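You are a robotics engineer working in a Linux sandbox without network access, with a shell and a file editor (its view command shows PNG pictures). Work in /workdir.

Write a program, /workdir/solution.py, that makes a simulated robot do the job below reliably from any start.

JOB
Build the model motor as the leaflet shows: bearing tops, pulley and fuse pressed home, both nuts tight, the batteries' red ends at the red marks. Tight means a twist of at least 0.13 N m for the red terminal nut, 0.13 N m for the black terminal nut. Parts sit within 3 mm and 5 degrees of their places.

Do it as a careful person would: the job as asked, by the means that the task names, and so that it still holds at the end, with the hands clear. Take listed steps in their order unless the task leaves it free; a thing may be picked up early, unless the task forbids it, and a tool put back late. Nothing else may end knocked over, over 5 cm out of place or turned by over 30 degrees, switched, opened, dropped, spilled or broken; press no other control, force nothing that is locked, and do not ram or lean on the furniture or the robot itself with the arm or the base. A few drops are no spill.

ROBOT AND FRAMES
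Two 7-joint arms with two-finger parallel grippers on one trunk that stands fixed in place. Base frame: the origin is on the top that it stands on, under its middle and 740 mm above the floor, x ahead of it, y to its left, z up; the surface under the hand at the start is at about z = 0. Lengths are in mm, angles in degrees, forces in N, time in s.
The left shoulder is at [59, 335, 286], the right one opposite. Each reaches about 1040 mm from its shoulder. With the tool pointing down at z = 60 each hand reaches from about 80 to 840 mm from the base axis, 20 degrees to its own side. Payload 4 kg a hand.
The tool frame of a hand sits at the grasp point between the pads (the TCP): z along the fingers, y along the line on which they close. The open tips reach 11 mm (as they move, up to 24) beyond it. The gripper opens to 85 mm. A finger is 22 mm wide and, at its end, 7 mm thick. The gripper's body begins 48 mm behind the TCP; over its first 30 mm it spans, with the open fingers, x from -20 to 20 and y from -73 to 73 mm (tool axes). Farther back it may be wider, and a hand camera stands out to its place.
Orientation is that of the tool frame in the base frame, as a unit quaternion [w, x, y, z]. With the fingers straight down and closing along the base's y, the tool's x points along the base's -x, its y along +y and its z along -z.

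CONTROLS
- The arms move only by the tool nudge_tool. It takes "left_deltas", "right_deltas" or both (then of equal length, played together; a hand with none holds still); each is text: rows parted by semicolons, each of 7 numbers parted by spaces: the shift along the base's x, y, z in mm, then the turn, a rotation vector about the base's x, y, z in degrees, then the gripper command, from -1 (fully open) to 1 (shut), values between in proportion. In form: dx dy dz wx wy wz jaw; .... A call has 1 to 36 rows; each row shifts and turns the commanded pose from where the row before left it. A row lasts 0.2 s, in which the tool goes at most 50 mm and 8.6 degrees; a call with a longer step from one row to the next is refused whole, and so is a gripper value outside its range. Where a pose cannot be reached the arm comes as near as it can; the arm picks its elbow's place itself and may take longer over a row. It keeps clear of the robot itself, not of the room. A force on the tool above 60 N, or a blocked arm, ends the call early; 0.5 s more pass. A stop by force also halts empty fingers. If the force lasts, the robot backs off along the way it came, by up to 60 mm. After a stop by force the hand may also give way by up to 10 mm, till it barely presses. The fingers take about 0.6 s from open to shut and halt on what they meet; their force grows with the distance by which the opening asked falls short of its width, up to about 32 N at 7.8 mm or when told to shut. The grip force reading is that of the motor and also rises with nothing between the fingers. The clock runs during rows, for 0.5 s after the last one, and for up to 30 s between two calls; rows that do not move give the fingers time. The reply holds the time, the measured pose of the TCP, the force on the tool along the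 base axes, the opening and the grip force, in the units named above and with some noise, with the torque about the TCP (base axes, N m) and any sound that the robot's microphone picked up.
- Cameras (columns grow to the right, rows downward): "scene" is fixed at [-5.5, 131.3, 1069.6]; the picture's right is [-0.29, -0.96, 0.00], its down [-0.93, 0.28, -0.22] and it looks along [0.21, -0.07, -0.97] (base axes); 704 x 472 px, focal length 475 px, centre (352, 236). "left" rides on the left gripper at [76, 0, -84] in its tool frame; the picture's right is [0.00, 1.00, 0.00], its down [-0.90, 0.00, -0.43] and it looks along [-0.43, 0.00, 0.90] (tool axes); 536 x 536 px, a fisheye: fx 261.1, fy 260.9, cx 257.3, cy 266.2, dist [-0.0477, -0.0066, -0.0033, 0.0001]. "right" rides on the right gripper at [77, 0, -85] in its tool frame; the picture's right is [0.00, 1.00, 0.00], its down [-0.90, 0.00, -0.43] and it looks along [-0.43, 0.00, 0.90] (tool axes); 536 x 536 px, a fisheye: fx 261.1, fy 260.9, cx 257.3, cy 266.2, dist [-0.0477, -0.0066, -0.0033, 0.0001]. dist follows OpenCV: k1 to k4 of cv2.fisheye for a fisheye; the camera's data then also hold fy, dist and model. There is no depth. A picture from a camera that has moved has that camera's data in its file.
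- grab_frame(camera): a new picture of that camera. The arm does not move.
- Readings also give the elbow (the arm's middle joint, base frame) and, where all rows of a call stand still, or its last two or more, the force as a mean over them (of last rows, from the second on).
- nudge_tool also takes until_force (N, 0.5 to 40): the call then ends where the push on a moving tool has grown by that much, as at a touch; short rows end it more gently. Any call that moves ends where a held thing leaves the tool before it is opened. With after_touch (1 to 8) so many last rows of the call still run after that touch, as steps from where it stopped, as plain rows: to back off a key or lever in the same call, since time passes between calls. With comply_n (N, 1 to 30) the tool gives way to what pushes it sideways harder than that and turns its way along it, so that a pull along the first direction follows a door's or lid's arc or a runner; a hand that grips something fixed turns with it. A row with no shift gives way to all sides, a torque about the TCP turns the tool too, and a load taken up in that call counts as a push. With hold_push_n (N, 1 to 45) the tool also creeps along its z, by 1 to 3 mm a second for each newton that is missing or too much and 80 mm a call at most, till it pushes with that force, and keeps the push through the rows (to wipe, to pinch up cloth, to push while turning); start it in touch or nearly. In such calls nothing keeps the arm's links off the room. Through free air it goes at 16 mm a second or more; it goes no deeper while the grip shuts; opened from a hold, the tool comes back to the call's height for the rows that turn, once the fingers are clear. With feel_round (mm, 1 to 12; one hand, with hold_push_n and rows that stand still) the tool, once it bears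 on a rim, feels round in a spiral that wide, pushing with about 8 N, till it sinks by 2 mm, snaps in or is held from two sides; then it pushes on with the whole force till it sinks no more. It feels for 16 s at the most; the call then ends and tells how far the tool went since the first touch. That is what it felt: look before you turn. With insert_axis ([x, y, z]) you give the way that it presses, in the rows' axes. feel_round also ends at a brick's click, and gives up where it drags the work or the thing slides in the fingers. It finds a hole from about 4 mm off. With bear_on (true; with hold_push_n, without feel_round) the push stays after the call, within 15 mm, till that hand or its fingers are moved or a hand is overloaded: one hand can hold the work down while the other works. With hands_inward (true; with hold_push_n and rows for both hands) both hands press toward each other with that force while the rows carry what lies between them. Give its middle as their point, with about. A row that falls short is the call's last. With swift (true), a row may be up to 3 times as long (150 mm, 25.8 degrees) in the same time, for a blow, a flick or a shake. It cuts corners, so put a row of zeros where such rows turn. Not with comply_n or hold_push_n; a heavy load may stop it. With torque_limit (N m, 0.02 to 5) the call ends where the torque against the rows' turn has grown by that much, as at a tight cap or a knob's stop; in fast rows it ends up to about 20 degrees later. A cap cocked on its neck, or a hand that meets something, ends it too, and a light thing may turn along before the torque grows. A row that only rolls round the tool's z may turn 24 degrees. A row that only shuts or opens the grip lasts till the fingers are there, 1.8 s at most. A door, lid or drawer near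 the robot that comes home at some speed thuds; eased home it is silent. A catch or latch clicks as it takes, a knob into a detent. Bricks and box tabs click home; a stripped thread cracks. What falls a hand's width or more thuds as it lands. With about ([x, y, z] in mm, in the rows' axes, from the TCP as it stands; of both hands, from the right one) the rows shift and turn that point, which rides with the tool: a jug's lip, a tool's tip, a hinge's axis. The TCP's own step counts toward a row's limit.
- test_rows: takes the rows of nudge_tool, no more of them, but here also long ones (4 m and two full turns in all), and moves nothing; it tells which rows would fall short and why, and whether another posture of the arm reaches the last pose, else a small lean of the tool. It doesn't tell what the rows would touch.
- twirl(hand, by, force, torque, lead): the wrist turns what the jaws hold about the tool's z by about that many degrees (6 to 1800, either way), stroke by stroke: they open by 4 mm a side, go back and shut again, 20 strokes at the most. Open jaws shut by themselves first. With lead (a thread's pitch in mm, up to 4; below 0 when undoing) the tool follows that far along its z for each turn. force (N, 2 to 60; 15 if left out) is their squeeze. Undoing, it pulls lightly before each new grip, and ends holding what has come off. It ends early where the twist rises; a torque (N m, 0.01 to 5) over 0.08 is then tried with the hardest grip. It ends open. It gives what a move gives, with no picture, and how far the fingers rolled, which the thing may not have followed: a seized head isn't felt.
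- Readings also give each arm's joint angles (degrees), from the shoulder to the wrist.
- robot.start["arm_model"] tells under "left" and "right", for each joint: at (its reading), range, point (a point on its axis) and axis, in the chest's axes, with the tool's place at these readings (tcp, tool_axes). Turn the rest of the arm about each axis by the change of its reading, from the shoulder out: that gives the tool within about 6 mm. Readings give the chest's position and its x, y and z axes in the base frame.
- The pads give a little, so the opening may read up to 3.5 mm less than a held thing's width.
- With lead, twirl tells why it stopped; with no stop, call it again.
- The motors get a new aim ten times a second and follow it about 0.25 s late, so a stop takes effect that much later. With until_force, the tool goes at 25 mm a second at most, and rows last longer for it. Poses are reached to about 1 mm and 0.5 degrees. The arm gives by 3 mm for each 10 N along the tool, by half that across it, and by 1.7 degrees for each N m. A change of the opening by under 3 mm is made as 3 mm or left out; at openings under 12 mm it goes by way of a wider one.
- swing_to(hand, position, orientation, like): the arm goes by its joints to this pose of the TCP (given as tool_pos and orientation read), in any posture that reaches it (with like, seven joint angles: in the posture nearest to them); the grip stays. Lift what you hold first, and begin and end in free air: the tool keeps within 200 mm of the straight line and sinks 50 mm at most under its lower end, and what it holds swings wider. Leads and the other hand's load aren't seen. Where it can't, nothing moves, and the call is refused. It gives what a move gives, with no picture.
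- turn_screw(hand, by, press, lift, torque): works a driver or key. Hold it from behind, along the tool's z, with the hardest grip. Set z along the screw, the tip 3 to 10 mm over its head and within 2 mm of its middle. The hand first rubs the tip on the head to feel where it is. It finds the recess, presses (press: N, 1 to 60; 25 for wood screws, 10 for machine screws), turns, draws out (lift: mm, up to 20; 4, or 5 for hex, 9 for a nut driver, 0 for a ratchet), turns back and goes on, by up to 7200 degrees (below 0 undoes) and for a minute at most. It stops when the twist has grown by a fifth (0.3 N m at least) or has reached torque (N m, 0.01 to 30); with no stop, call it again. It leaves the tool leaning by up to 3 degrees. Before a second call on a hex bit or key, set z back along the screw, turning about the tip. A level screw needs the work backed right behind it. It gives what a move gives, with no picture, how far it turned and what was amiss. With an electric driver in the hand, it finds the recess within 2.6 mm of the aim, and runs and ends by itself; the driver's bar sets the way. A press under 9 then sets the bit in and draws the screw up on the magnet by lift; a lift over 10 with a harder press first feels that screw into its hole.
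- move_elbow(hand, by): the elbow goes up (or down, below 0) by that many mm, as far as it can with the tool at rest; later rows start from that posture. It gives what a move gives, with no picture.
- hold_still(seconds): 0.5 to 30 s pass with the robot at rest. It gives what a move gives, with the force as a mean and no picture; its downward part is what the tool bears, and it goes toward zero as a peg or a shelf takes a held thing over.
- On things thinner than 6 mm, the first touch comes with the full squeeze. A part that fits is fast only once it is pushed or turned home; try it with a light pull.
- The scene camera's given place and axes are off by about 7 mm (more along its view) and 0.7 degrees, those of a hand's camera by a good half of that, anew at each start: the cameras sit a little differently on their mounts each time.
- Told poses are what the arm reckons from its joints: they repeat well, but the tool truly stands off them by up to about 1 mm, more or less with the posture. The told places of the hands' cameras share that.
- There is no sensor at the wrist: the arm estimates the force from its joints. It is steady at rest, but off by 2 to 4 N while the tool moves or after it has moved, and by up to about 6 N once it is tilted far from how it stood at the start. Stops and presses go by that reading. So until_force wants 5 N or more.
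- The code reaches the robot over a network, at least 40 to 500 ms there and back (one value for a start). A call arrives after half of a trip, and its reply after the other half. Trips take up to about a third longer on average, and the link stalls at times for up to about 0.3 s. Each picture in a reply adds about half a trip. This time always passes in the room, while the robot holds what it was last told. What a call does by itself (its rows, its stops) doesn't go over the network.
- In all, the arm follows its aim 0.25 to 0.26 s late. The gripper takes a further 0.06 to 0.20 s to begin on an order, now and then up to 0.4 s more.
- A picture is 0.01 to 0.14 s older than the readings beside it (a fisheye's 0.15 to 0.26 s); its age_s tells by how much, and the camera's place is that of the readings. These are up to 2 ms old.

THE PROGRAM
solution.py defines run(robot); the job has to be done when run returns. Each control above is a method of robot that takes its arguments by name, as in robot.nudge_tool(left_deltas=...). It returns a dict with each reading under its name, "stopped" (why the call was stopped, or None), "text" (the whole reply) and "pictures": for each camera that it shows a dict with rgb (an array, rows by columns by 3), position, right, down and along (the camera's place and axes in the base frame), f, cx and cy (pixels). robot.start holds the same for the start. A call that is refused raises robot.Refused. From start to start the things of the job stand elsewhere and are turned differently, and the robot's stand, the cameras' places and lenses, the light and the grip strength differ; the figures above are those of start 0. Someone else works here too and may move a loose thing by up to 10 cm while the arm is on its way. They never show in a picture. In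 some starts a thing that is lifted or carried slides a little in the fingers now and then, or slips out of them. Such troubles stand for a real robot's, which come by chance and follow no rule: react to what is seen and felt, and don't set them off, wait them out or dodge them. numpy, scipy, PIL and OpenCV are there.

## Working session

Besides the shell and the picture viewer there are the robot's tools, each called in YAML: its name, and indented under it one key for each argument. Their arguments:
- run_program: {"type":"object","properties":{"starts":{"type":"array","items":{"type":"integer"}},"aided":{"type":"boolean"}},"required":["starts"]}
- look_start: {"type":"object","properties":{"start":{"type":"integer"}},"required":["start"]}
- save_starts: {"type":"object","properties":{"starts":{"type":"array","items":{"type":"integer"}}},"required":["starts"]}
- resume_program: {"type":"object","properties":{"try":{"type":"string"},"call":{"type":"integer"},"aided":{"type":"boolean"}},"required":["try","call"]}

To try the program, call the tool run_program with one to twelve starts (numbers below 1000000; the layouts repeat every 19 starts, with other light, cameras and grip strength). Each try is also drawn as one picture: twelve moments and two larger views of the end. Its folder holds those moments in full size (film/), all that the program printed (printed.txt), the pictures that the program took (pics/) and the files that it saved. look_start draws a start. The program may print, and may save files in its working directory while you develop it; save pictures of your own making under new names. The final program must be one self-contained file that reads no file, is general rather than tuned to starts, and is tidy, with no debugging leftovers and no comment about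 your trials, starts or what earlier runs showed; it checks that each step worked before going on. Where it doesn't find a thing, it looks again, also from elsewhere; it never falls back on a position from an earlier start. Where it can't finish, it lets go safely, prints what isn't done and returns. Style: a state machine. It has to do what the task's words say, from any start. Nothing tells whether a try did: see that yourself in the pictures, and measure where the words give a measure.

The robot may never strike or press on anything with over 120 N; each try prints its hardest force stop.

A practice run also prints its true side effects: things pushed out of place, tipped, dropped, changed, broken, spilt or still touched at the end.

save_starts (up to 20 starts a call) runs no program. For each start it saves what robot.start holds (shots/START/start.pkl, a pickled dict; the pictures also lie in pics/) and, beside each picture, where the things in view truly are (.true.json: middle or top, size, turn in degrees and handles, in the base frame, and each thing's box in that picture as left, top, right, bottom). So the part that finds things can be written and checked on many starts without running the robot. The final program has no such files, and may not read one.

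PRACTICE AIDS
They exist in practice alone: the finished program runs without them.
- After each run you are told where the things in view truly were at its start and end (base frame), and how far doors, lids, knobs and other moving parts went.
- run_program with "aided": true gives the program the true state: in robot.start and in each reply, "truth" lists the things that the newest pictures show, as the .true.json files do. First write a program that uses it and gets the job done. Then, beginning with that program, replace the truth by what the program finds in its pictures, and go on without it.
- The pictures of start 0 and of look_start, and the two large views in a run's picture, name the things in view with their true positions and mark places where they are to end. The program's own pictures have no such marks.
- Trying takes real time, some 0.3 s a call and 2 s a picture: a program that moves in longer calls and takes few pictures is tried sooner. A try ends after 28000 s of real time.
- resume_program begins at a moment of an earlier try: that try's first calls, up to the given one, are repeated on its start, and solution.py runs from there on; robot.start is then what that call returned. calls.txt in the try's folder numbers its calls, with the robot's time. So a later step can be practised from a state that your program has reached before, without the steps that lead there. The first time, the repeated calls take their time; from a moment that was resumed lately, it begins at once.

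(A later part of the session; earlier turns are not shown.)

```bash
cd /workdir && cat src/e_kit.py src/g_arm.py src/h_room.py
```

```text
# ---------------------------------------------------------------------------
# The kit: its parts, how they may lie and be held, and the steps of the leaflet
# ---------------------------------------------------------------------------

PLATE = 14.0
AXIS_Y, AXIS_Z = 26.0, 57.4
BOTH = (-1, 1)

BASE = Shape(
    [Box((-107.5, 107.5), (-74.5, 74.5), (0, PLATE), "cream", 8)]
    + walls((-24, AXIS_Y), (41, 78), 2.4, (PLATE, 18), "cream")
    + [wall for s in BOTH for wall in walls((62 * s, AXIS_Y), (10.8, 24.8), 2.7, (PLATE, 23), "cream")]
    + [wall for y in (62, -10) for wall in walls((32, y), (17, 17), 2.4, (PLATE, 18), "cream")]
    + [Cylinder(2, (PLATE, 67), 2.3, "metal", (32, y, 0)) for y in (62, -10)]
    + [wall for x in (-68, -6) for wall in walls((x, -52), (52.4, 28), 2.4, (PLATE, 22.6), "dark")]
    + [Box((x - 26.2, x + 26.2), (-66, -38), (PLATE, PLATE + 0.3), "dark") for x in (-68, -6)]
    + walls((56, -52), (15.6, 4.2), 2.5, (PLATE, 21.7), "dark")
    + [disc((52, 62, PLATE), 4.8, EZ, "red"), disc((52, -10, PLATE), 4.8, EZ, "dark")], 2.5)

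UPRIGHT = np.eye(3)
ON_FACE, ON_EDGE, ON_HEAD = turn(EY, 90), turn(EX, 90), turn(EX, 180)
HALF_TURNS = [UPRIGHT, turn(EZ, 180)]
FLIPS = HALF_TURNS + [turn(EX, 180), turn(EY, 180)]


class Kind:
    """A kind of part.

    grips: (closing axis, x, y, z bounds) of the places where the pads may close on it;
    rests: the ways in which it may lie; alike: turns about its middle that leave it the same;
    round_axis: the axis about which any turn leaves it the same."""

    def __init__(self, name, solids, grips, rests, alike=(UPRIGHT,), round_axis=None, spacing=1.2):
        self.name, self.shape = name, Shape(solids, spacing)
        self.grips, self.rests, self.round_axis = grips, rests, round_axis
        middle = pose(self.shape.middle)
        self.alike = [middle @ pose(rotation=r) @ inverse(middle) for r in alike]

    def variants(self, frame):
        """All frames that describe the part standing at this frame."""
        if self.round_axis is None:
            return [frame @ a for a in self.alike]
        axis = frame[:3, :3] @ self.round_axis
        if abs(axis[2]) < 0.9:
            frame = self.spun(frame, np.cross(EZ, axis))
        return [frame @ a @ pose(rotation=turn(self.round_axis, angle))
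                for a in self.alike for angle in range(0, 360, 15)]

    def spun(self, frame, y):
        """The frame turned about the round axis till its y axis is nearest to y."""
        local = y @ frame[:3, :3]
        angle = np.degrees(np.arctan2(np.cross(EY, local) @ self.round_axis, local[1]))
        return frame @ pose(rotation=turn(self.round_axis, angle))

    def nearest(self, frame, goal):
        """Of all frames that describe the part standing at frame, the one most like goal."""
        frames = [frame @ a for a in self.alike]
        if self.round_axis is not None:
            frames = [self.spun(f, goal[:3, 1]) for f in frames]
        return min(frames, key=lambda f: gap(f, goal)[1])

    def resting(self, rotation, position):
        """The frame of the part with its middle over a position and its lowest point on it."""
        drop = (self.shape.cloud @ rotation[2]).min()
        return pose(np.array(position, float) - [*(rotation @ self.shape.middle)[:2], drop], rotation)


def yoke_side(s):
    return ([Box((-19.8, 19.8), (35.5 * s, 38.2 * s), (0, 45), "metal"),
             Box((-17.8, 17.8), (22.5 * s, 33.5 * s), (3.2, 28.5), "dark")]
            + walls((0, 28 * s), (35.6, 11), 1.7, (3.2, 37.8), "dark"))


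def magnet(name, colour):
    bounds = (-17, 17), (-5, 5), (0, 30)
    return Kind(name, [Box(*bounds, colour)], [(1, *bounds), (0, *bounds)],
                [UPRIGHT, ON_EDGE, ON_FACE], FLIPS)


def nut(name, colour):
    return Kind(name, [Cylinder(2, (0, 14.4), 9.2, colour), disc((0, 0, 14.4), 2.6, EZ, "hole"),
                       disc((0, 0, 0), 2.6, -EZ, "hole")],
                [(1, (0, 0), (-9.2, 9.2), (0, 14.4))],
                [UPRIGHT, ON_FACE, turn(EY, 45)], [UPRIGHT, ON_HEAD], EZ, 1.0)


YOKE = Kind("yoke", [Box((-19.8, 19.8), (-35.5, 35.5), (0, 3.2), "metal")] + yoke_side(1) + yoke_side(-1),
            [(1, (-20, 20), (-38.3, 38.3), (0, 45)), (1, (-19, 19), (20.8, 38.3), (3, 38)),
             (0, (-19.8, 19.8), (21, 38), (3, 38))],
            [UPRIGHT, ON_FACE, ON_EDGE, ON_HEAD], HALF_TURNS, spacing=1.8)
RED_MAGNET, BLUE_MAGNET = magnet("red magnet", "red"), magnet("blue magnet", "navy")
POST = Kind("bearing post",
            [Box((-5, 5), (-12, 12), (0, 9.2), "blue"), Box((-7, 7), (-16, 16), (9.2, 40.3), "blue")]
            + [Box((-7, 7), (3.2 * s, 16 * s), (40.3, 47), "blue") for s in BOTH]
            + [Cylinder(2, (47, 52.8), 2.1, "blue", (0, 10 * s, 0)) for s in BOTH],
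            [(axis, (-7, 7), (-16, 16), (9.2, 47)) for axis in (0, 1)],
            [UPRIGHT, ON_FACE, ON_EDGE], HALF_TURNS)
ARMATURE = Kind("armature",
                [Cylinder(0, (-47, 110), 2.8, "metal"), Cylinder(0, (-18, 18), 18.9, "metal"),
                 Cylinder(0, (-22, 22), 13.5, "copper"), Cylinder(0, (22, 46.2), 3.9, "sleeve"),
                 Cylinder(0, (46.2, 66.2), 7.9, "copper"), Cylinder(0, (-28, -25), 6, "white"),
                 Cylinder(0, (73.5, 76.5), 6, "white"), Cylinder(0, (94.5, 96.5), 5, "metal")],
                [(1, (25, 46), (-4, 4), (0, 0)), (1, (47, 66), (-8, 8), (0, 0))],
                [UPRIGHT, turn(EY, 8)], round_axis=EX, spacing=1.5)
TOP = Kind("bearing top",
           [Box((-6.5, 6.5), (-16.3, 16.3), (0, 12), "white", 4.7)]
           + [disc((0, 10 * s, 6 + 6 * t), 2.25, t * EZ, "hole") for s in BOTH for t in BOTH],
           [(1, (-2, 2), (-16.3, 16.3), (0, 12)), (0, (-6.5, 6.5), (-11, 11), (0, 12))],
           [UPRIGHT, ON_FACE], FLIPS, spacing=1.0)
PULLEY = Kind("pulley",
              [Cylinder(2, (0, 3.5), 16, "orange"), Cylinder(2, (3.5, 9.7), 13, "orange"),
               Cylinder(2, (9.7, 13.2), 16, "orange"), disc((0, 0, 13.2), 3.4, EZ, "hole"),
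               disc((0, 0, 0), 3.4, -EZ, "hole")],
              [(1, (0, 0), (-16, 16), (0, 13.2))], [UPRIGHT, ON_FACE], [UPRIGHT, ON_HEAD], EZ)
HOLDER = Kind("brush holder",
              walls((0, 0), (5.8, 5.8), 5.1, (0, 48), "brown")
              + [Box((-4, 4), (8, 19.8), (39.5, 47.3), "metal"), Box((-3, 3), (19.8, 27), (40.5, 46.6), "dark")],
              [(0, (-8, 8), (-8, 8), (0, 48)), (1, (-8, 8), (-8, 8), (0, 38))],
              [UPRIGHT, ON_FACE, ON_FACE.T, ON_EDGE, turn(EX, -65)])
RED_NUT, BLACK_NUT = nut("red nut", "red"), nut("black nut", "dark")
FUSE = Kind("fuse", [Box((-9.4, 9.4), (-2.7, 2.7), (0, 12.2), "yellow"),
                     Box((-7.3, 7.3), (-1.5, 1.5), (-6.6, 0), "metal")],
            [(axis, (-9.4, 9.4), (-2.7, 2.7), (0, 12.2)) for axis in (0, 1)],
            [ON_EDGE, UPRIGHT, ON_HEAD, ON_FACE], HALF_TURNS, spacing=0.8)
BATTERY = Kind("battery", [Cylinder(0, (-23.4, 11.3), 12.9, "green"), Cylinder(0, (11.3, 23.4), 12.9, "red"),
                           Cylinder(0, (23.4, 25.8), 2.5, "metal")],
               [(1, (-23, 23), (-13, 13), (0, 0))], [UPRIGHT, ON_FACE.T], round_axis=EX, spacing=1.5)

# seat: the part's frame on the base; depth: how far it slides in, along way; host: the step whose
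# part takes it; finish: what is still to be done once it is there.
Step = namedtuple("Step", "name kind seat depth host finish way", defaults=(None, None, -EZ))

STEPS = [
    Step("yoke", YOKE, pose((-24, AXIS_Y, PLATE)), 4.0),
    Step("red magnet", RED_MAGNET, pose((-24, AXIS_Y + 28, 42.5)), 9.3, "yoke"),
    Step("blue magnet", BLUE_MAGNET, pose((-24, AXIS_Y - 28, 42.5)), 9.3, "yoke"),
    Step("rear post", POST, pose((-62, AXIS_Y, PLATE)), 9.0),
    Step("front post", POST, pose((62, AXIS_Y, PLATE)), 9.0),
    Step("armature", ARMATURE, pose((-24.2, AXIS_Y, AXIS_Z)), 6.5),
    Step("rear bearing top", TOP, pose((-62, AXIS_Y, 61)), 6.0, "rear post", "press"),
    Step("front bearing top", TOP, pose((62, AXIS_Y, 61)), 6.0, "front post", "press"),
    Step("pulley", PULLEY, pose((72.5, AXIS_Y, AXIS_Z), ON_FACE), 13.0, "armature", "press", -EX),
    Step("red side brush holder", HOLDER, pose((32, 62, PLATE), turn(EZ, 180)), 53.0),
    Step("black side brush holder", HOLDER, pose((32, -10, PLATE)), 53.0),
    Step("red nut", RED_NUT, pose((32, 62, 62)), 5.0, None, "screw"),
    Step("black nut", BLACK_NUT, pose((32, -10, 62)), 5.0, None, "screw"),
    Step("fuse", FUSE, pose((56, -52, 21.7)), 6.6, None, "press"),
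    Step("rear battery", BATTERY, pose((-69.2, -52, 27.2)), 8.4),
    Step("front battery", BATTERY, pose((-7.2, -52, 27.2)), 8.4),
]


# ---------------------------------------------------------------------------
# The hands and arms
# ---------------------------------------------------------------------------

class Trouble(Exception):
    """A move or a check has failed; the state machine decides what to do about it."""


class Refusal(Trouble):
    """The robot would not make a move, and nothing has moved."""


FULL_OPENING = 85.0
PAD_LENGTH, PAD_HALF_WIDTH = 37.5, 11.0
TOUCH = 6.0

# Spheres (x, y, z, radius) that hold a hand and its wrist, in the tool frame.
HAND_SPHERES = np.array(
    [(0, s * y, z, r) for s in BOTH for y, z, r in ((18, 8, 22), (38, -30, 28), (48, -70, 28))]
    + [(0, 0, -80, 42), (-44, 0, -105, 28), (82, 0, -100, 32), (58, 20, -160, 36), (58, -20, -160, 36)]
    + [(0, 0, z, 48) for z in (-130, -175, -220, -265, -310)], float)


def fingertip(width):
    """How far the fingertips reach beyond the TCP at a given opening."""
    return np.sqrt(55 ** 2 - ((width - 13) / 2) ** 2) - 30.9


@lru_cache(None)
def hand_boxes(width):
    """Low and high corners of the boxes that hold the half of a hand on the tool's +y side."""
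    tip, y = fingertip(width), width / 2
    return np.array([
        [(-11, y, tip - PAD_LENGTH), (11, y + 7.5, tip)],
        [(-11, y, tip - 40), (11, y + 13, tip - 7)],
        [(-14, y, tip - 55), (14, y + 20, tip - 38)],
        [(-14.5, y, tip - 60), (14.5, y + 32, tip - 44)],
        [(-20, y, -50), (20, y / 2 + 51, tip - 56)],
        [(-21, 0, -97), (21, 75, -48)],
        [(-42, 0, -190), (42, 44, -94)],
        [(-61, 0, -130), (-30, 23, -78)],
        [(40, 0, -132), (108, 25, -73)],
        [(35, 0, -192), (92, 48, -122)]])


@lru_cache(None)
def hand_shape(width):
    """The part of a hand that its own camera sees."""
    return Shape([Box((a[0], b[0]), (s * a[1], s * b[1]), (a[2], b[2]), "hand")
                  for a, b in hand_boxes(width)[:6] for s in BOTH])


@lru_cache(None)
def hand_corners(width):
    half = np.vstack([corners(*box) for box in hand_boxes(width)])
    return np.vstack([half, half * (1, -1, 1)])


def hand_clearance(tool, width, points):
    """The least distance between the hand and any of the points."""
    local = apply(inverse(tool), points)
    local[:, 1] = np.abs(local[:, 1])
    least = np.inf
    for low, high in hand_boxes(width):
        out = np.maximum(low - local, local - high)
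        least = min(least, np.maximum(np.maximum(out[:, 0], out[:, 1]), out[:, 2]).min(initial=np.inf))
    return least


def tool_pose(reply, name):
    w, *vector = reply[name + "_orientation"]
    return pose(reply[name + "_tool_pos"], Rotation.from_quat([*vector, w]).as_matrix())


class Arm:
    """One arm with its hand and camera: its latest readings and its plain moves."""

    def __init__(self, robot, name):
        start = robot.start
        chest = pose(start["chest position"], Rotation.from_matrix(np.array(start["chest axes"]).T).as_matrix())
        self.robot, self.name, self.lens = robot, name, Lens()
        self.kinematics = Kinematics(start["arm_model"][name], chest)
        self.side = np.sign(self.kinematics.shoulder[1])
        self.mount = inverse(tool_pose(start, name)) @ camera_pose(start["pictures"][name])
        self.jaw = -1.0
        self.load = np.zeros((0, 3))
        self.read(start)

    def read(self, reply):
        self.tool = tool_pose(reply, self.name)
        self.joints = np.array(reply[self.name + "_joint angles"], float)
        self.width = float(reply[self.name + "_gripper_width"])
        self.force = np.array(reply[self.name + "_wrist_force"], float)
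        return reply

    def call(self, control, **arguments):
        try:
            return self.read(getattr(self.robot, control)(**arguments))
        except self.robot.Refused as refusal:
            raise Refusal(f"{control} was refused: {refusal}") from None

    def spheres(self, joints):
        """Centres, for each row of joint angles, and radii of spheres that hold the arm and hand."""
        tools, points, _ = self.kinematics.forward(joints)
        hand = HAND_SPHERES[:, :3] @ tools[:, :3, :3].transpose(0, 2, 1) + tools[:, None, :3, 3]
        links = [points[:, a, None] + np.linspace(0.25, 1, 5)[:, None] * (points[:, b] - points[:, a])[:, None]
                 for a, b in ((5, 3), (3, 1))]
        return np.concatenate([hand, *links], 1), np.r_[HAND_SPHERES[:, 3], np.full(10, 55.0)]

    def lowest(self, tool):
        """Height of the lowest point of the hand and its load."""
        return apply(tool, np.vstack([hand_corners(30), self.load]))[:, 2].min()

    def nudge(self, steps, **options):
        """Play rows of six numbers each, with the grip as it is."""
        rows = "; ".join(" ".join(f"{v:.3f}" for v in (*step, self.jaw)) for step in steps)
        return self.call("nudge_tool", **{self.name + "_deltas": rows}, **options)

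    def steps_to(self, goal, pace, start=None):
        start = self.tool if start is None else start
        distance, angle = gap(start, goal)
        count = int(np.clip(max(distance / pace, angle / 7 + 1), 1, 34))
        return [np.r_[goal[:3, 3] - start[:3, 3], rotvec(goal[:3, :3] @ start[:3, :3].T)] / count] * count

    def slide(self, goal, pace=24.0):
        """Go straight to a pose through free air."""
        self.check_arrival(self.nudge(self.steps_to(goal, pace)), goal)

    def check_arrival(self, reply, goal):
        distance, angle = gap(self.tool, goal)
        if reply["stopped"] or distance > 4 or angle > 3:
            raise Trouble(f"the {self.name} arm fell {distance:.0f} mm short: {reply['stopped']}")

    def probe(self, goal, pace=1.2, force=TOUCH):
        """Go slowly toward a pose; tells whether something was touched on the way."""
        return self.nudge(self.steps_to(goal, pace), until_force=force)["stopped"] is not None

    def swing(self, goal, joints):
        x, y, z, w = Rotation.from_matrix(goal[:3, :3]).as_quat()
        reply = self.call("swing_to", hand=self.name, position=goal[:3, 3].tolist(),
                          orientation=[float(v) for v in (w, x, y, z)], like=joints.tolist())
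        self.check_arrival(reply, goal)

    def open_to(self, width):
        jaw = float(np.clip(1 - 2 * width / FULL_OPENING, -1, 1))
        if jaw != self.jaw:
            self.jaw = jaw
            self.nudge([np.zeros(6)])

    def rest(self):
        return self.call("hold_still", seconds=0.5)

    def look(self):
        self.rest()
        picture = self.robot.grab_frame(camera=self.name)["pictures"][self.name]
        self.tool = camera_pose(picture) @ inverse(self.mount)
        return View(picture, self.lens, [(hand_shape(round(self.width)), self.tool, 1.0)])


# ---------------------------------------------------------------------------
# Finding postures and ways that keep clear of the room
# ---------------------------------------------------------------------------

SWIVELS = np.array([0, 20, -20, 40, -40, 65, -65])
TRAVEL_HEIGHT = 115.0
MAST = np.array([(-0.2 * z, 0, z, 55 if z < 100 else 35) for z in range(20, 700, 45)], float)
SIGHT = turn(EY, -12) @ EZ


class Room:
    """The large obstacles: the table, the leaflet, the camera mast and the arms themselves."""

    def __init__(self, arms):
        self.arms = arms
        self.leaflet_foot = 470.0
        self.sides = [-580.0, 580.0]
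        pedestals = [(*arm.kinematics.shoulder[:2], z, 50) for arm in arms for z in range(0, 300, 35)]
        self.fixed = np.vstack([MAST, pedestals])

    def other(self, arm):
        return self.arms[1 - self.arms.index(arm)]

    def parked(self, arm):
        """Tool pose and joint angles of an arm that waits at its side."""
        out = min(abs(self.sides[int(arm.side > 0)]) - 100, 600) - abs(arm.kinematics.shoulder[1])
        place = arm.kinematics.shoulder * (1, 1, 0) + (np.sqrt(300 ** 2 - out ** 2), out * arm.side, 330)
        tool = pose(place, downward(180))
        return tool, arm.kinematics.postures(tool, 0)[0]

    def clearance(self, arm, joints, other_joints=None):
        """For each row of joint angles, the least distance to the large obstacles."""
        other = self.other(arm)
        centres, radii = arm.spheres(joints)
        theirs, their_radii = other.spheres(self.parked(other)[1] if other_joints is None else other_joints)
        least = ((self.leaflet_foot - centres[..., 0] + 0.45 * centres[..., 2]) * 0.91 - radii).min(1)
        beside = np.minimum(centres[..., 1] - self.sides[0], self.sides[1] - centres[..., 1]) - radii
        least = np.minimum(least, np.minimum(beside.min(1), (centres[:, 11:, 2] - radii[11:] - 40).min(1)))
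        for mine, balls in ((slice(None, -5), self.fixed), (slice(None), np.column_stack([theirs[0], their_radii]))):
            distances = cdist(centres[:, mine].reshape(-1, 3), balls[:, :3]) - balls[:, 3]
            least = np.minimum(least, (distances.min(1).reshape(len(centres), -1) - radii[mine]).min(1))
        return least

    def strain(self, arm, joints, other_joints=None):
        """A cost for postures near a joint's limit, a stretched wrist or an obstacle (inf if unusable)."""
        slack = arm.kinematics.slack(joints).min(1)
        clear = self.clearance(arm, joints, other_joints)
        cost = (2 * np.maximum(1 - slack / 15, 0) + np.maximum(1 - clear / 40, 0) * 2
                + np.maximum(1 - np.abs(joints[:, [1, 5]]).max(1) / 25, 0)
                + np.maximum(1 - np.abs(joints[:, 5]) / 15, 0) * 0.7 + np.maximum(1 - joints[:, 3] / 45, 0) * 4)
        return np.where((slack > 3) & (clear > 6), cost, np.inf)

    def raised(self, arm, tool):
        return shifted(tool, EZ * max(TRAVEL_HEIGHT - arm.lowest(tool), 0))

    def postures(self, arm, tools, other_joints=None):
        """For each tool pose the best joint angles and their cost; the way up from it counts too."""
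        highs = np.repeat([self.raised(arm, tool) for tool in tools], len(SWIVELS), 0)
        swivels = np.tile(SWIVELS, len(tools))
        joints = arm.kinematics.postures(np.repeat(tools, len(SWIVELS), 0), swivels)
        cost = np.full(len(joints), np.inf)
        good = np.flatnonzero(np.isfinite(joints).all(1))
        if len(good):
            cost[good] = self.strain(arm, joints[good], other_joints) + np.abs(swivels[good]) / 90
            good = np.flatnonzero(np.isfinite(cost))
        if len(good):
            high, error = arm.kinematics.follow(joints[good], highs[good], 4)
            cost[good] += np.where(error < 1, 0.3 * self.strain(arm, high, other_joints), np.inf)
        best = cost.reshape(len(tools), -1).argmin(1) + np.arange(len(tools)) * len(SWIVELS)
        return joints[best], cost[best]

    def straight(self, arm, goal):
        """The joint angles at the end of a straight move, or None if the arm cannot make it."""
        distance, angle = gap(arm.tool, goal)
        path, count = [arm.joints], int(max(distance / 25, angle / 8)) + 1
        for i in range(count):
            joints, error = arm.kinematics.follow(path[-1], between(arm.tool, goal, (i + 1) / count))
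            if error[0] > 1 or np.abs(joints[0] - path[-1]).max() > 35:
                return None
            path.append(joints[0])
        strain = self.strain(arm, np.array(path[1:]), self.other(arm).joints)
        return path[-1] if np.isfinite(strain).all() else None

    def swing_is_clear(self, arm, start, end):
        path = np.linspace(start, end, 25)
        tools = arm.kinematics.forward(path)[0]
        places = tools[:, :3, 3]
        clear = self.clearance(arm, path, self.other(arm).joints)
        return (min(arm.lowest(tool) for tool in tools) > TRAVEL_HEIGHT - 15
                and clear.min() > min(20, clear[0] - 2, clear[-1] - 2)
                and places[:, 2].min() > places[[0, -1], 2].min() - 40
                and np.linalg.norm(places - np.linspace(places[0], places[-1], 25), axis=1).max() < 180)

    def ways(self, arm, start, end):
        """Chains of postures that lead from start to end, the shorter ones first."""
        yield [end]
        tools = arm.kinematics.forward([start, end])[0]
        middle = arm.kinematics.forward((start + end) / 2)[0][0]
        places = [middle[:3, 3], tools[:, :3, 3].mean(0), *tools[:, :3, 3],
                  arm.kinematics.shoulder + (280, -60 * arm.side, -80)]
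        for rise, place, rotation in itertools.product((40, 120, 220), places, (middle, tools[0], tools[1])):
            via, cost = self.postures(arm, [pose(place + EZ * rise, rotation[:3, :3])], self.other(arm).joints)
            if np.isfinite(cost[0]):
                yield [via[0], end]
        ends = [self.postures(arm, [shifted(tool, EZ * 120)], self.other(arm).joints) for tool in tools]
        if all(np.isfinite(cost[0]) for _, cost in ends):
            yield [joints[0] for joints, _ in ends] + [end]

    def swing(self, arm, joints):
        """Swing from where the arm is in free air to a posture in free air."""
        refusals = 0
        for way in self.ways(arm, arm.joints, joints):
            if refusals < 6 and all(self.swing_is_clear(arm, a, b) for a, b in zip([arm.joints] + way, way)):
                try:
                    for via in way:
                        arm.swing(arm.kinematics.forward(via)[0][0], via)
                    return
                except Refusal:
                    refusals += 1
        raise Trouble(f"there is no free way for the {arm.name} arm")

    def rise(self, arm):
        if arm.lowest(arm.tool) < TRAVEL_HEIGHT - 2:
            arm.slide(self.raised(arm, arm.tool))

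    def park(self, arm):
        tool, joints = self.parked(arm)
        if gap(arm.tool, tool)[0] > 10:
            self.rise(arm)
            self.swing(arm, joints)

    def travel(self, arm, tool, joints, alone=True):
        """Up, across and down to a tool pose, with the other arm out of the way."""
        if alone:
            self.park(self.other(arm))
        self.rise(arm)
        self.swing(arm, arm.kinematics.follow(joints, self.raised(arm, tool), 5)[0][0])
        if arm.lowest(tool) < TRAVEL_HEIGHT - 2:
            arm.slide(tool)

    def viewpoints(self, arm, point, distance, rotations):
        """(cost, tool pose, joint angles) for each way to look at a point, the cheapest first."""
        tools = [pose(point - rotation @ (distance * SIGHT + arm.mount[:3, 3]), rotation) for rotation in rotations]
        joints, costs = self.postures(arm, tools)
        found = [(cost + np.abs(q - arm.joints).max() / 150 + slope(-tool[:3, :3] @ SIGHT) / 20, tool, q)
                 for cost, tool, q in zip(costs, tools, joints) if np.isfinite(cost)]
        return sorted(found, key=lambda entry: entry[0])
```

```bash
cd /workdir && cat solution.py dev.py truth.py build.py geo.py
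```

```text
import sys; sys.path.insert(0,'/workdir')
from core import *
from dev import Rec
def run(robot):
    r=Rec(robot); arms=[Arm(r,'left'),Arm(r,'right')]; room=Room(arms)
    rots=[downward(y,l) for y in range(0,360,30) for l in (0,12,30)]
    def truth(n):
        for t in (robot.start['truth'],r.last.get('truth',[])):
            for o in t:
                if o['name']==n: return o
    b=truth('motor base')['centre']
    for a,pts in zip(arms,([(330,130),(120,150),(310,370)],[(330,-130),(120,-150),(300,-370),(150,-520),(330,-600)])):
        for p in pts:
            if p[1]<-500:
                room.sides[0]=arma[1]-460
                if p[1]<room.sides[0]+200: continue
            for c,T,q in room.viewpoints(a,np.array([*p,0.]),270,rots)[:3]:
                try: room.travel(a,T,q); a.look(); r.log('survey',a.name,p,'ok',round(c,2)); break
                except Trouble as e: r.log('trouble',e)
            if truth('wound armature'): arma=truth('wound armature')['centre']
        opts=room.viewpoints(a,np.array([b[0],b[1],14.]),185,[downward(y,l)@turn(EX,k) for y in range(0,360,30) for l,k in ((0,0),(12,0),(35,0),(10,25),(10,-25))]); used=[]
        for i in range(5):
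            def merit(o):
                if not used: return -o[0]
                return min(min(gap(o[1],u)[1] for u in used),70)/12+min(min(slope(o[1][:3,2],u[:3,2]) for u in used),25)/10-o[0]*0.7
            c,T,q=max(opts,key=merit); used.append(T)
            try: room.travel(a,T,q); a.look(); r.log('calib',a.name,round(c,2),round(heading(T[:3,1])),np.round(T[:3,2],2))
            except Trouble as e: r.log('trouble',e)
    room.park(arms[1]); r.grab_frame(camera='scene')
import sys,pickle,time,json,os,builtins
import numpy as np
class Rec:
    """robot wrapper that records every call"""
    def __init__(s,robot):
        s._r=robot; s.start=robot.start; s.Refused=robot.Refused; s.n=0; s.f=open('log.txt','w'); s.rec=open('rec.pkl','wb'); s.t0=time.time(); s.last=robot.start
        pickle.dump(('start',{},robot.start),s.rec)
    def log(s,*a): print(f'[{s.n} {time.time()-s.t0:.0f}s]',*a,file=s.f,flush=True)
    def __getattr__(s,name):
        def f(**k):
            s.n+=1
            try: r=getattr(s._r,name)(**k)
            except s.Refused as e:
                s.log('REFUSED',name,e); pickle.dump((name,k,('refused',str(e))),s.rec); raise
            pickle.dump((name,k,r),s.rec); s.rec.flush(); s.last=r
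            return r
        return f
def records(run):
    import glob
    f=open(glob.glob(f'/workdir/runs/{run}*/rec.pkl')[0],'rb'); out=[]
    while True:
        try: out.append(pickle.load(f))
        except (EOFError,pickle.UnpicklingError): return out
import json,glob
KEY={'motor base':'base','steel yoke':'yoke','red magnet':'red magnet','blue magnet':'blue magnet','bearing post':'post','wound armature':'armature','brush holder':'holder','fat green battery':'battery','bearing top':'top','orange pulley':'pulley','red terminal nut':'red nut','black terminal nut':'black nut'}
def things(s):
    out=[]
    for f in sorted(glob.glob(f'/workdir/shots/{s%19}/pics/*.true.json')):
        for t in json.load(open(f))['things']:
            if not any(t['name']==o['name'] and t['centre']==o['centre'] for o in out): out.append(t)
    return out
import glob
def text(): return ''.join(open(f).read() for f in sorted(glob.glob('/workdir/src/*.py')))
if __name__=='__main__':
    open('/workdir/core.py','w').write(text()); print(len(text().splitlines()),'lines')
import numpy as np, cv2, pickle, json
def project(p, P):
    P=np.asarray(P,float); d=P-p['position']
    x=d@p['right']; y=d@p['down']; z=d@p['along']
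    if p.get('model')=='fisheye':
        r=np.hypot(x,y); th=np.arctan2(r,z); k=p['dist']; t2=th*th
        td=th*(1+t2*(k[0]+t2*(k[1]+t2*(k[2]+t2*k[3])))); s=td/np.maximum(r,1e-9)
        return np.stack([p['cx']+p['f']*x*s,p['cy']+p['fy']*y*s],-1)
    return np.stack([p['cx']+p['f']*x/z,p['cy']+p['f']*y/z],-1)
def ray(p,uv):
    uv=np.asarray(uv,float)
    x=(uv[...,0]-p['cx'])/p['f']; y=(uv[...,1]-p['cy'])/p.get('fy',p['f'])
    if p.get('model')=='fisheye':
        td=np.hypot(x,y); th=td.copy(); k=p['dist']
        for _ in range(8):
            t2=th*th; th=td/(1+t2*(k[0]+t2*(k[1]+t2*(k[2]+t2*k[3]))))
        s=np.sin(th)/np.maximum(td,1e-9); v=np.stack([x*s,y*s,np.cos(th)],-1)
    else:
        v=np.stack([x,y,np.ones_like(x)],-1); v/=np.linalg.norm(v,axis=-1,keepdims=True)
    return v@np.array([p['right'],p['down'],p['along']])
def onz(p,uv,z):
    r=ray(p,uv); t=(z-p['position'][2])/r[...,2]
    return p['position']+r*t[...,None]
def tri(obs):
    A=np.zeros((3,3));b=np.zeros(3)
    for p,uv in obs:
        r=ray(p,uv);M=np.eye(3)-np.outer(r,r);A+=M;b+=M@p['position']
    return np.linalg.solve(A,b)
def start(s): return pickle.load(open(f'/workdir/shots/{s}/start.pkl','rb'))
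def loadpic(path):
    p=json.load(open(path.replace('.png','.json')))
    for k in ('position','right','down','along','dist'):
        if k in p: p[k]=np.array(p[k],float)
    p['rgb']=cv2.imread(path)[:,:,::-1].copy()
    return p
def plane(p,o,u,v,w,h,s):
    a,b=np.meshgrid(np.arange(int(w*s))/s,np.arange(int(h*s))/s)
    P=np.asarray(o,float)+a[...,None]*np.asarray(u,float)+b[...,None]*np.asarray(v,float)
    uv=project(p,P).astype(np.float32)
    return cv2.remap(p['rgb'],uv[...,0],uv[...,1],cv2.INTER_CUBIC)
def save(n,im): cv2.imwrite(n,np.ascontiguousarray(im[:,:,::-1]))
def zoom(p,T,w=70,n=400,up=None):
    """virtual pinhole view centred on T, w mm wide"""
    T=np.asarray(T,float); a=T-p['position']; a/=np.linalg.norm(a)
    u=np.cross(a,p['down'])*-1; u/=np.linalg.norm(u); v=np.cross(a,u)
    u,v=-u,-v
    return plane(p,T-u*w/2-v*w/2,u,v,w,w,n/w+1e-6)[:n,:n]
```

View /workdir/start0/pics/000_scene.png

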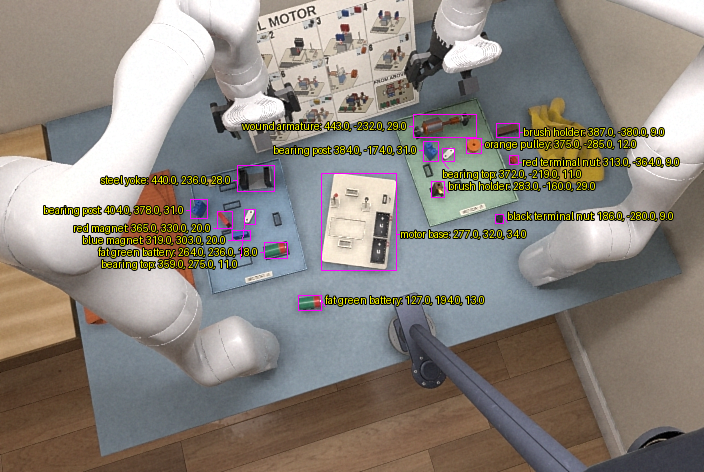

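```bash
cd /workdir && ls runs tmp | head -120; ls runs/010_start19 runs/010_start19/pics; cat shots/0/pics/*scene*.true.json | head -c 5000
```

```text
runs:
002_start1
003_start1
004_start1
005_start17
006_start17
007_start17
008_start17
009_start0
009_start3
009_start6
009_start9
010_start19
010_start20
010_start21
010_start22
010_start23
010_start24
010_start26
010_start27
010_start29
010_start30
010_start31
010_start32

tmp:
a.jpg
a.png
an1.py
an2.py
b.jpg
basefit.pkl
basefit.py
c.jpg
d_view_old.py
g1.py
g2.py
hands0.jpg
hands1.jpg
he17.pkl
k1.py
leaf135.png
leaf215.png
leaf70.png
partfit.py
partfit2.py
scenes0.jpg
scenes1.jpg
scenes2.jpg
scenes3.jpg
t1.py
z1.py
runs/010_start19:
calls.txt
film
film.png
log.txt
pics
printed.txt
rec.pkl
solution.py

runs/010_start19/pics:
000_left.json
000_left.png
000_right.json
000_right.png
000_scene.json
000_scene.png
005_left.json
005_left.png
009_left.json
009_left.png
013_left.json
013_left.png
018_left.json
018_left.png
024_left.json
024_left.png
031_left.json
031_left.png
037_left.json
037_left.png
043_left.json
043_left.png
049_right.json
049_right.png
053_right.json
053_right.png
057_right.json
057_right.png
062_right.json
062_right.png
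068_right.json
068_right.png
076_right.json
076_right.png
082_right.json
082_right.png
088_right.json
088_right.png
{"time_s": 0.0, "things": [{"name": "motor base", "centre": [277.0, 32.0, 34.0], "size": [216.0, 150.0, 67.0], "yaw": -24.0, "tilt": 0, "foot_top_z": [0.0, 67.0], "box": [321, 173, 396, 270]}, {"name": "steel yoke", "centre": [440.0, 236.0, 28.0], "size": [40.0, 77.0, 45.0], "yaw": 170.0, "tilt": 0, "foot_top_z": [5.0, 50.0], "box": [237, 165, 274, 191]}, {"name": "red magnet", "centre": [365.0, 330.0, 20.0], "size": [34.0, 10.0, 30.0], "yaw": -158.0, "tilt": 0, "foot_top_z": [5.0, 35.0], "box": [217, 211, 232, 228]}, {"name": "blue magnet", "centre": [319.0, 303.0, 20.0], "size": [34.0, 10.0, 30.0], "yaw": -94.0, "tilt": 0, "foot_top_z": [5.0, 35.0], "box": [232, 230, 250, 240]}, {"name": "bearing post", "centre": [404.0, 378.0, 31.0], "size": [14.0, 32.0, 53.0], "yaw": 50.0, "tilt": 0, "foot_top_z": [5.0, 58.0], "box": [190, 199, 207, 218]}, {"name": "bearing post", "centre": [384.0, -174.0, 31.0], "size": [14.0, 32.0, 53.0], "yaw": 109.0, "tilt": 0, "foot_top_z": [5.0, 58.0], "box": [423, 141, 438, 161]}, {"name": "wound armature", "centre": [443.0, -232.0, 29.0], "size": [38.0, 38.0, 158.0], "yaw": -98.0, "tilt": 90, "foot_top_z": [10.0, 48.0], "box": [413, 114, 476, 137]}, {"name": "brush holder", "centre": [283.0, -160.0, 29.0], "size": [16.0, 35.0, 48.0], "yaw": -90.0, "tilt": 0, "foot_top_z": [5.0, 53.0], "box": [431, 181, 444, 197]}, {"name": "brush holder", "centre": [387.0, -380.0, 9.0], "size": [16.0, 35.0, 48.0], "yaw": -9.0, "tilt": 65, "foot_top_z": [-17.0, 35.0], "box": [496, 123, 519, 137]}, {"name": "fat green battery", "centre": [127.0, 194.0, 13.0], "size": [50.0, 26.0, 26.0], "yaw": -99.0, "tilt": 0, "foot_top_z": [0.0, 26.0], "box": [298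, 295, 321, 310]}, {"name": "fat green battery", "centre": [264.0, 236.0, 18.0], "size": [50.0, 26.0, 26.0], "yaw": -92.0, "tilt": 0, "foot_top_z": [5.0, 31.0], "box": [264, 242, 287, 258]}, {"name": "bearing top", "centre": [359.0, 275.0, 11.0], "size": [13.0, 32.0, 12.0], "yaw": 49.0, "tilt": 0, "foot_top_z": [5.0, 17.0], "box": [244, 209, 255, 224]}, {"name": "bearing top", "centre": [372.0, -219.0, 11.0], "size": [13.0, 32.0, 12.0], "yaw": -152.0, "tilt": 0, "foot_top_z": [5.0, 17.0], "box": [442, 148, 454, 161]}, {"name": "orange pulley", "centre": [375.0, -285.0, 12.0], "size": [31.0, 33.0, 13.0], "yaw": -90.0, "tilt": 0, "foot_top_z": [5.0, 18.0], "box": [466, 138, 481, 153]}, {"name": "red terminal nut", "centre": [313.0, -364.0, 9.0], "size": [18.0, 19.0, 14.0], "yaw": 9.0, "tilt": 90, "foot_top_z": [-4.0, 22.0], "box": [509, 155, 518, 164]}, {"name": "black terminal nut", "centre": [186.0, -280.0, 9.0], "size": [18.0, 19.0, 14.0], "yaw": -27.0, "tilt": 90, "foot_top_z": [-4.0, 22.0], "box": [495, 214, 503, 223]}]}
```

```bash
cd /workdir && python -c "
import cv2,numpy as np,glob
fs=sorted(glob.glob('runs/010_start19/pics/*.png'))
ims=[cv2.imread('runs/010_start19/pics/'+n+'.png') for n in ('005_left','009_left','013_left','049_right','053_right','057_right')]
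cv2.imwrite('tmp/a.png',np.vstack([np.hstack(ims[:3]),np.hstack(ims[3:])]))
"; cat runs/010_start19/log.txt; cat runs/010_start19/calls.txt | head -30 | cut -c1-160
```

```text
[4 3s] survey left (330, 130) ok 0.8
[7 5s] survey left (120, 150) ok 1.98
[10 7s] survey left (310, 370) ok 1.07
[14 10s] calib left 1.0 120 [ 0.  0. -1.]
[19 12s] calib left 2.28 35 [ 0.44  0.08 -0.89]
[25 16s] calib left 2.28 -145 [-0.44 -0.08 -0.89]
[30 19s] calib left 2.96 -95 [-0.16  0.42 -0.89]
[35 22s] calib left 3.48 -30 [-0.29 -0.5  -0.82]
[40 25s] survey right (330, -130) ok 1.07
[43 28s] survey right (120, -150) ok 1.7
[46 31s] survey right (300, -370) ok 1.42
[50 34s] calib right 1.03 60 [ 0.  0. -1.]
[55 36s] calib right 2.27 175 [ 0.42  0.16 -0.89]
[61 40s] calib right 2.33 -35 [-0.44  0.08 -0.89]
[66 43s] calib right 2.97 -85 [-0.16 -0.42 -0.89]
[71 46s] calib right 2.24 115 [ 0.35 -0.29 -0.89]
1 6.3 s swing_to
2 8.5 s swing_to
3 9.5 s hold_still
4 9.6 s grab_frame
5 11.8 s swing_to
6 12.9 s hold_still
7 13.0 s grab_frame
8 17.0 s swing_to
9 18.0 s hold_still
10 18.1 s grab_frame
11 21.6 s swing_to
12 22.4 s nudge_tool
13 23.5 s hold_still
14 23.6 s grab_frame
15 24.4 s nudge_tool
16 27.2 s swing_to
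17 28.0 s nudge_tool
18 29.0 s hold_still
19 29.1 s grab_frame
20 29.9 s nudge_tool
21 32.8 s swing_to
22 35.9 s swing_to
23 36.7 s nudge_tool
24 37.8 s hold_still
25 37.8 s grab_frame
26 38.8 s nudge_tool
27 44.5 s swing_to
28 45.2 s nudge_tool
29 46.3 s hold_still
30 46.4 s grab_frame
```

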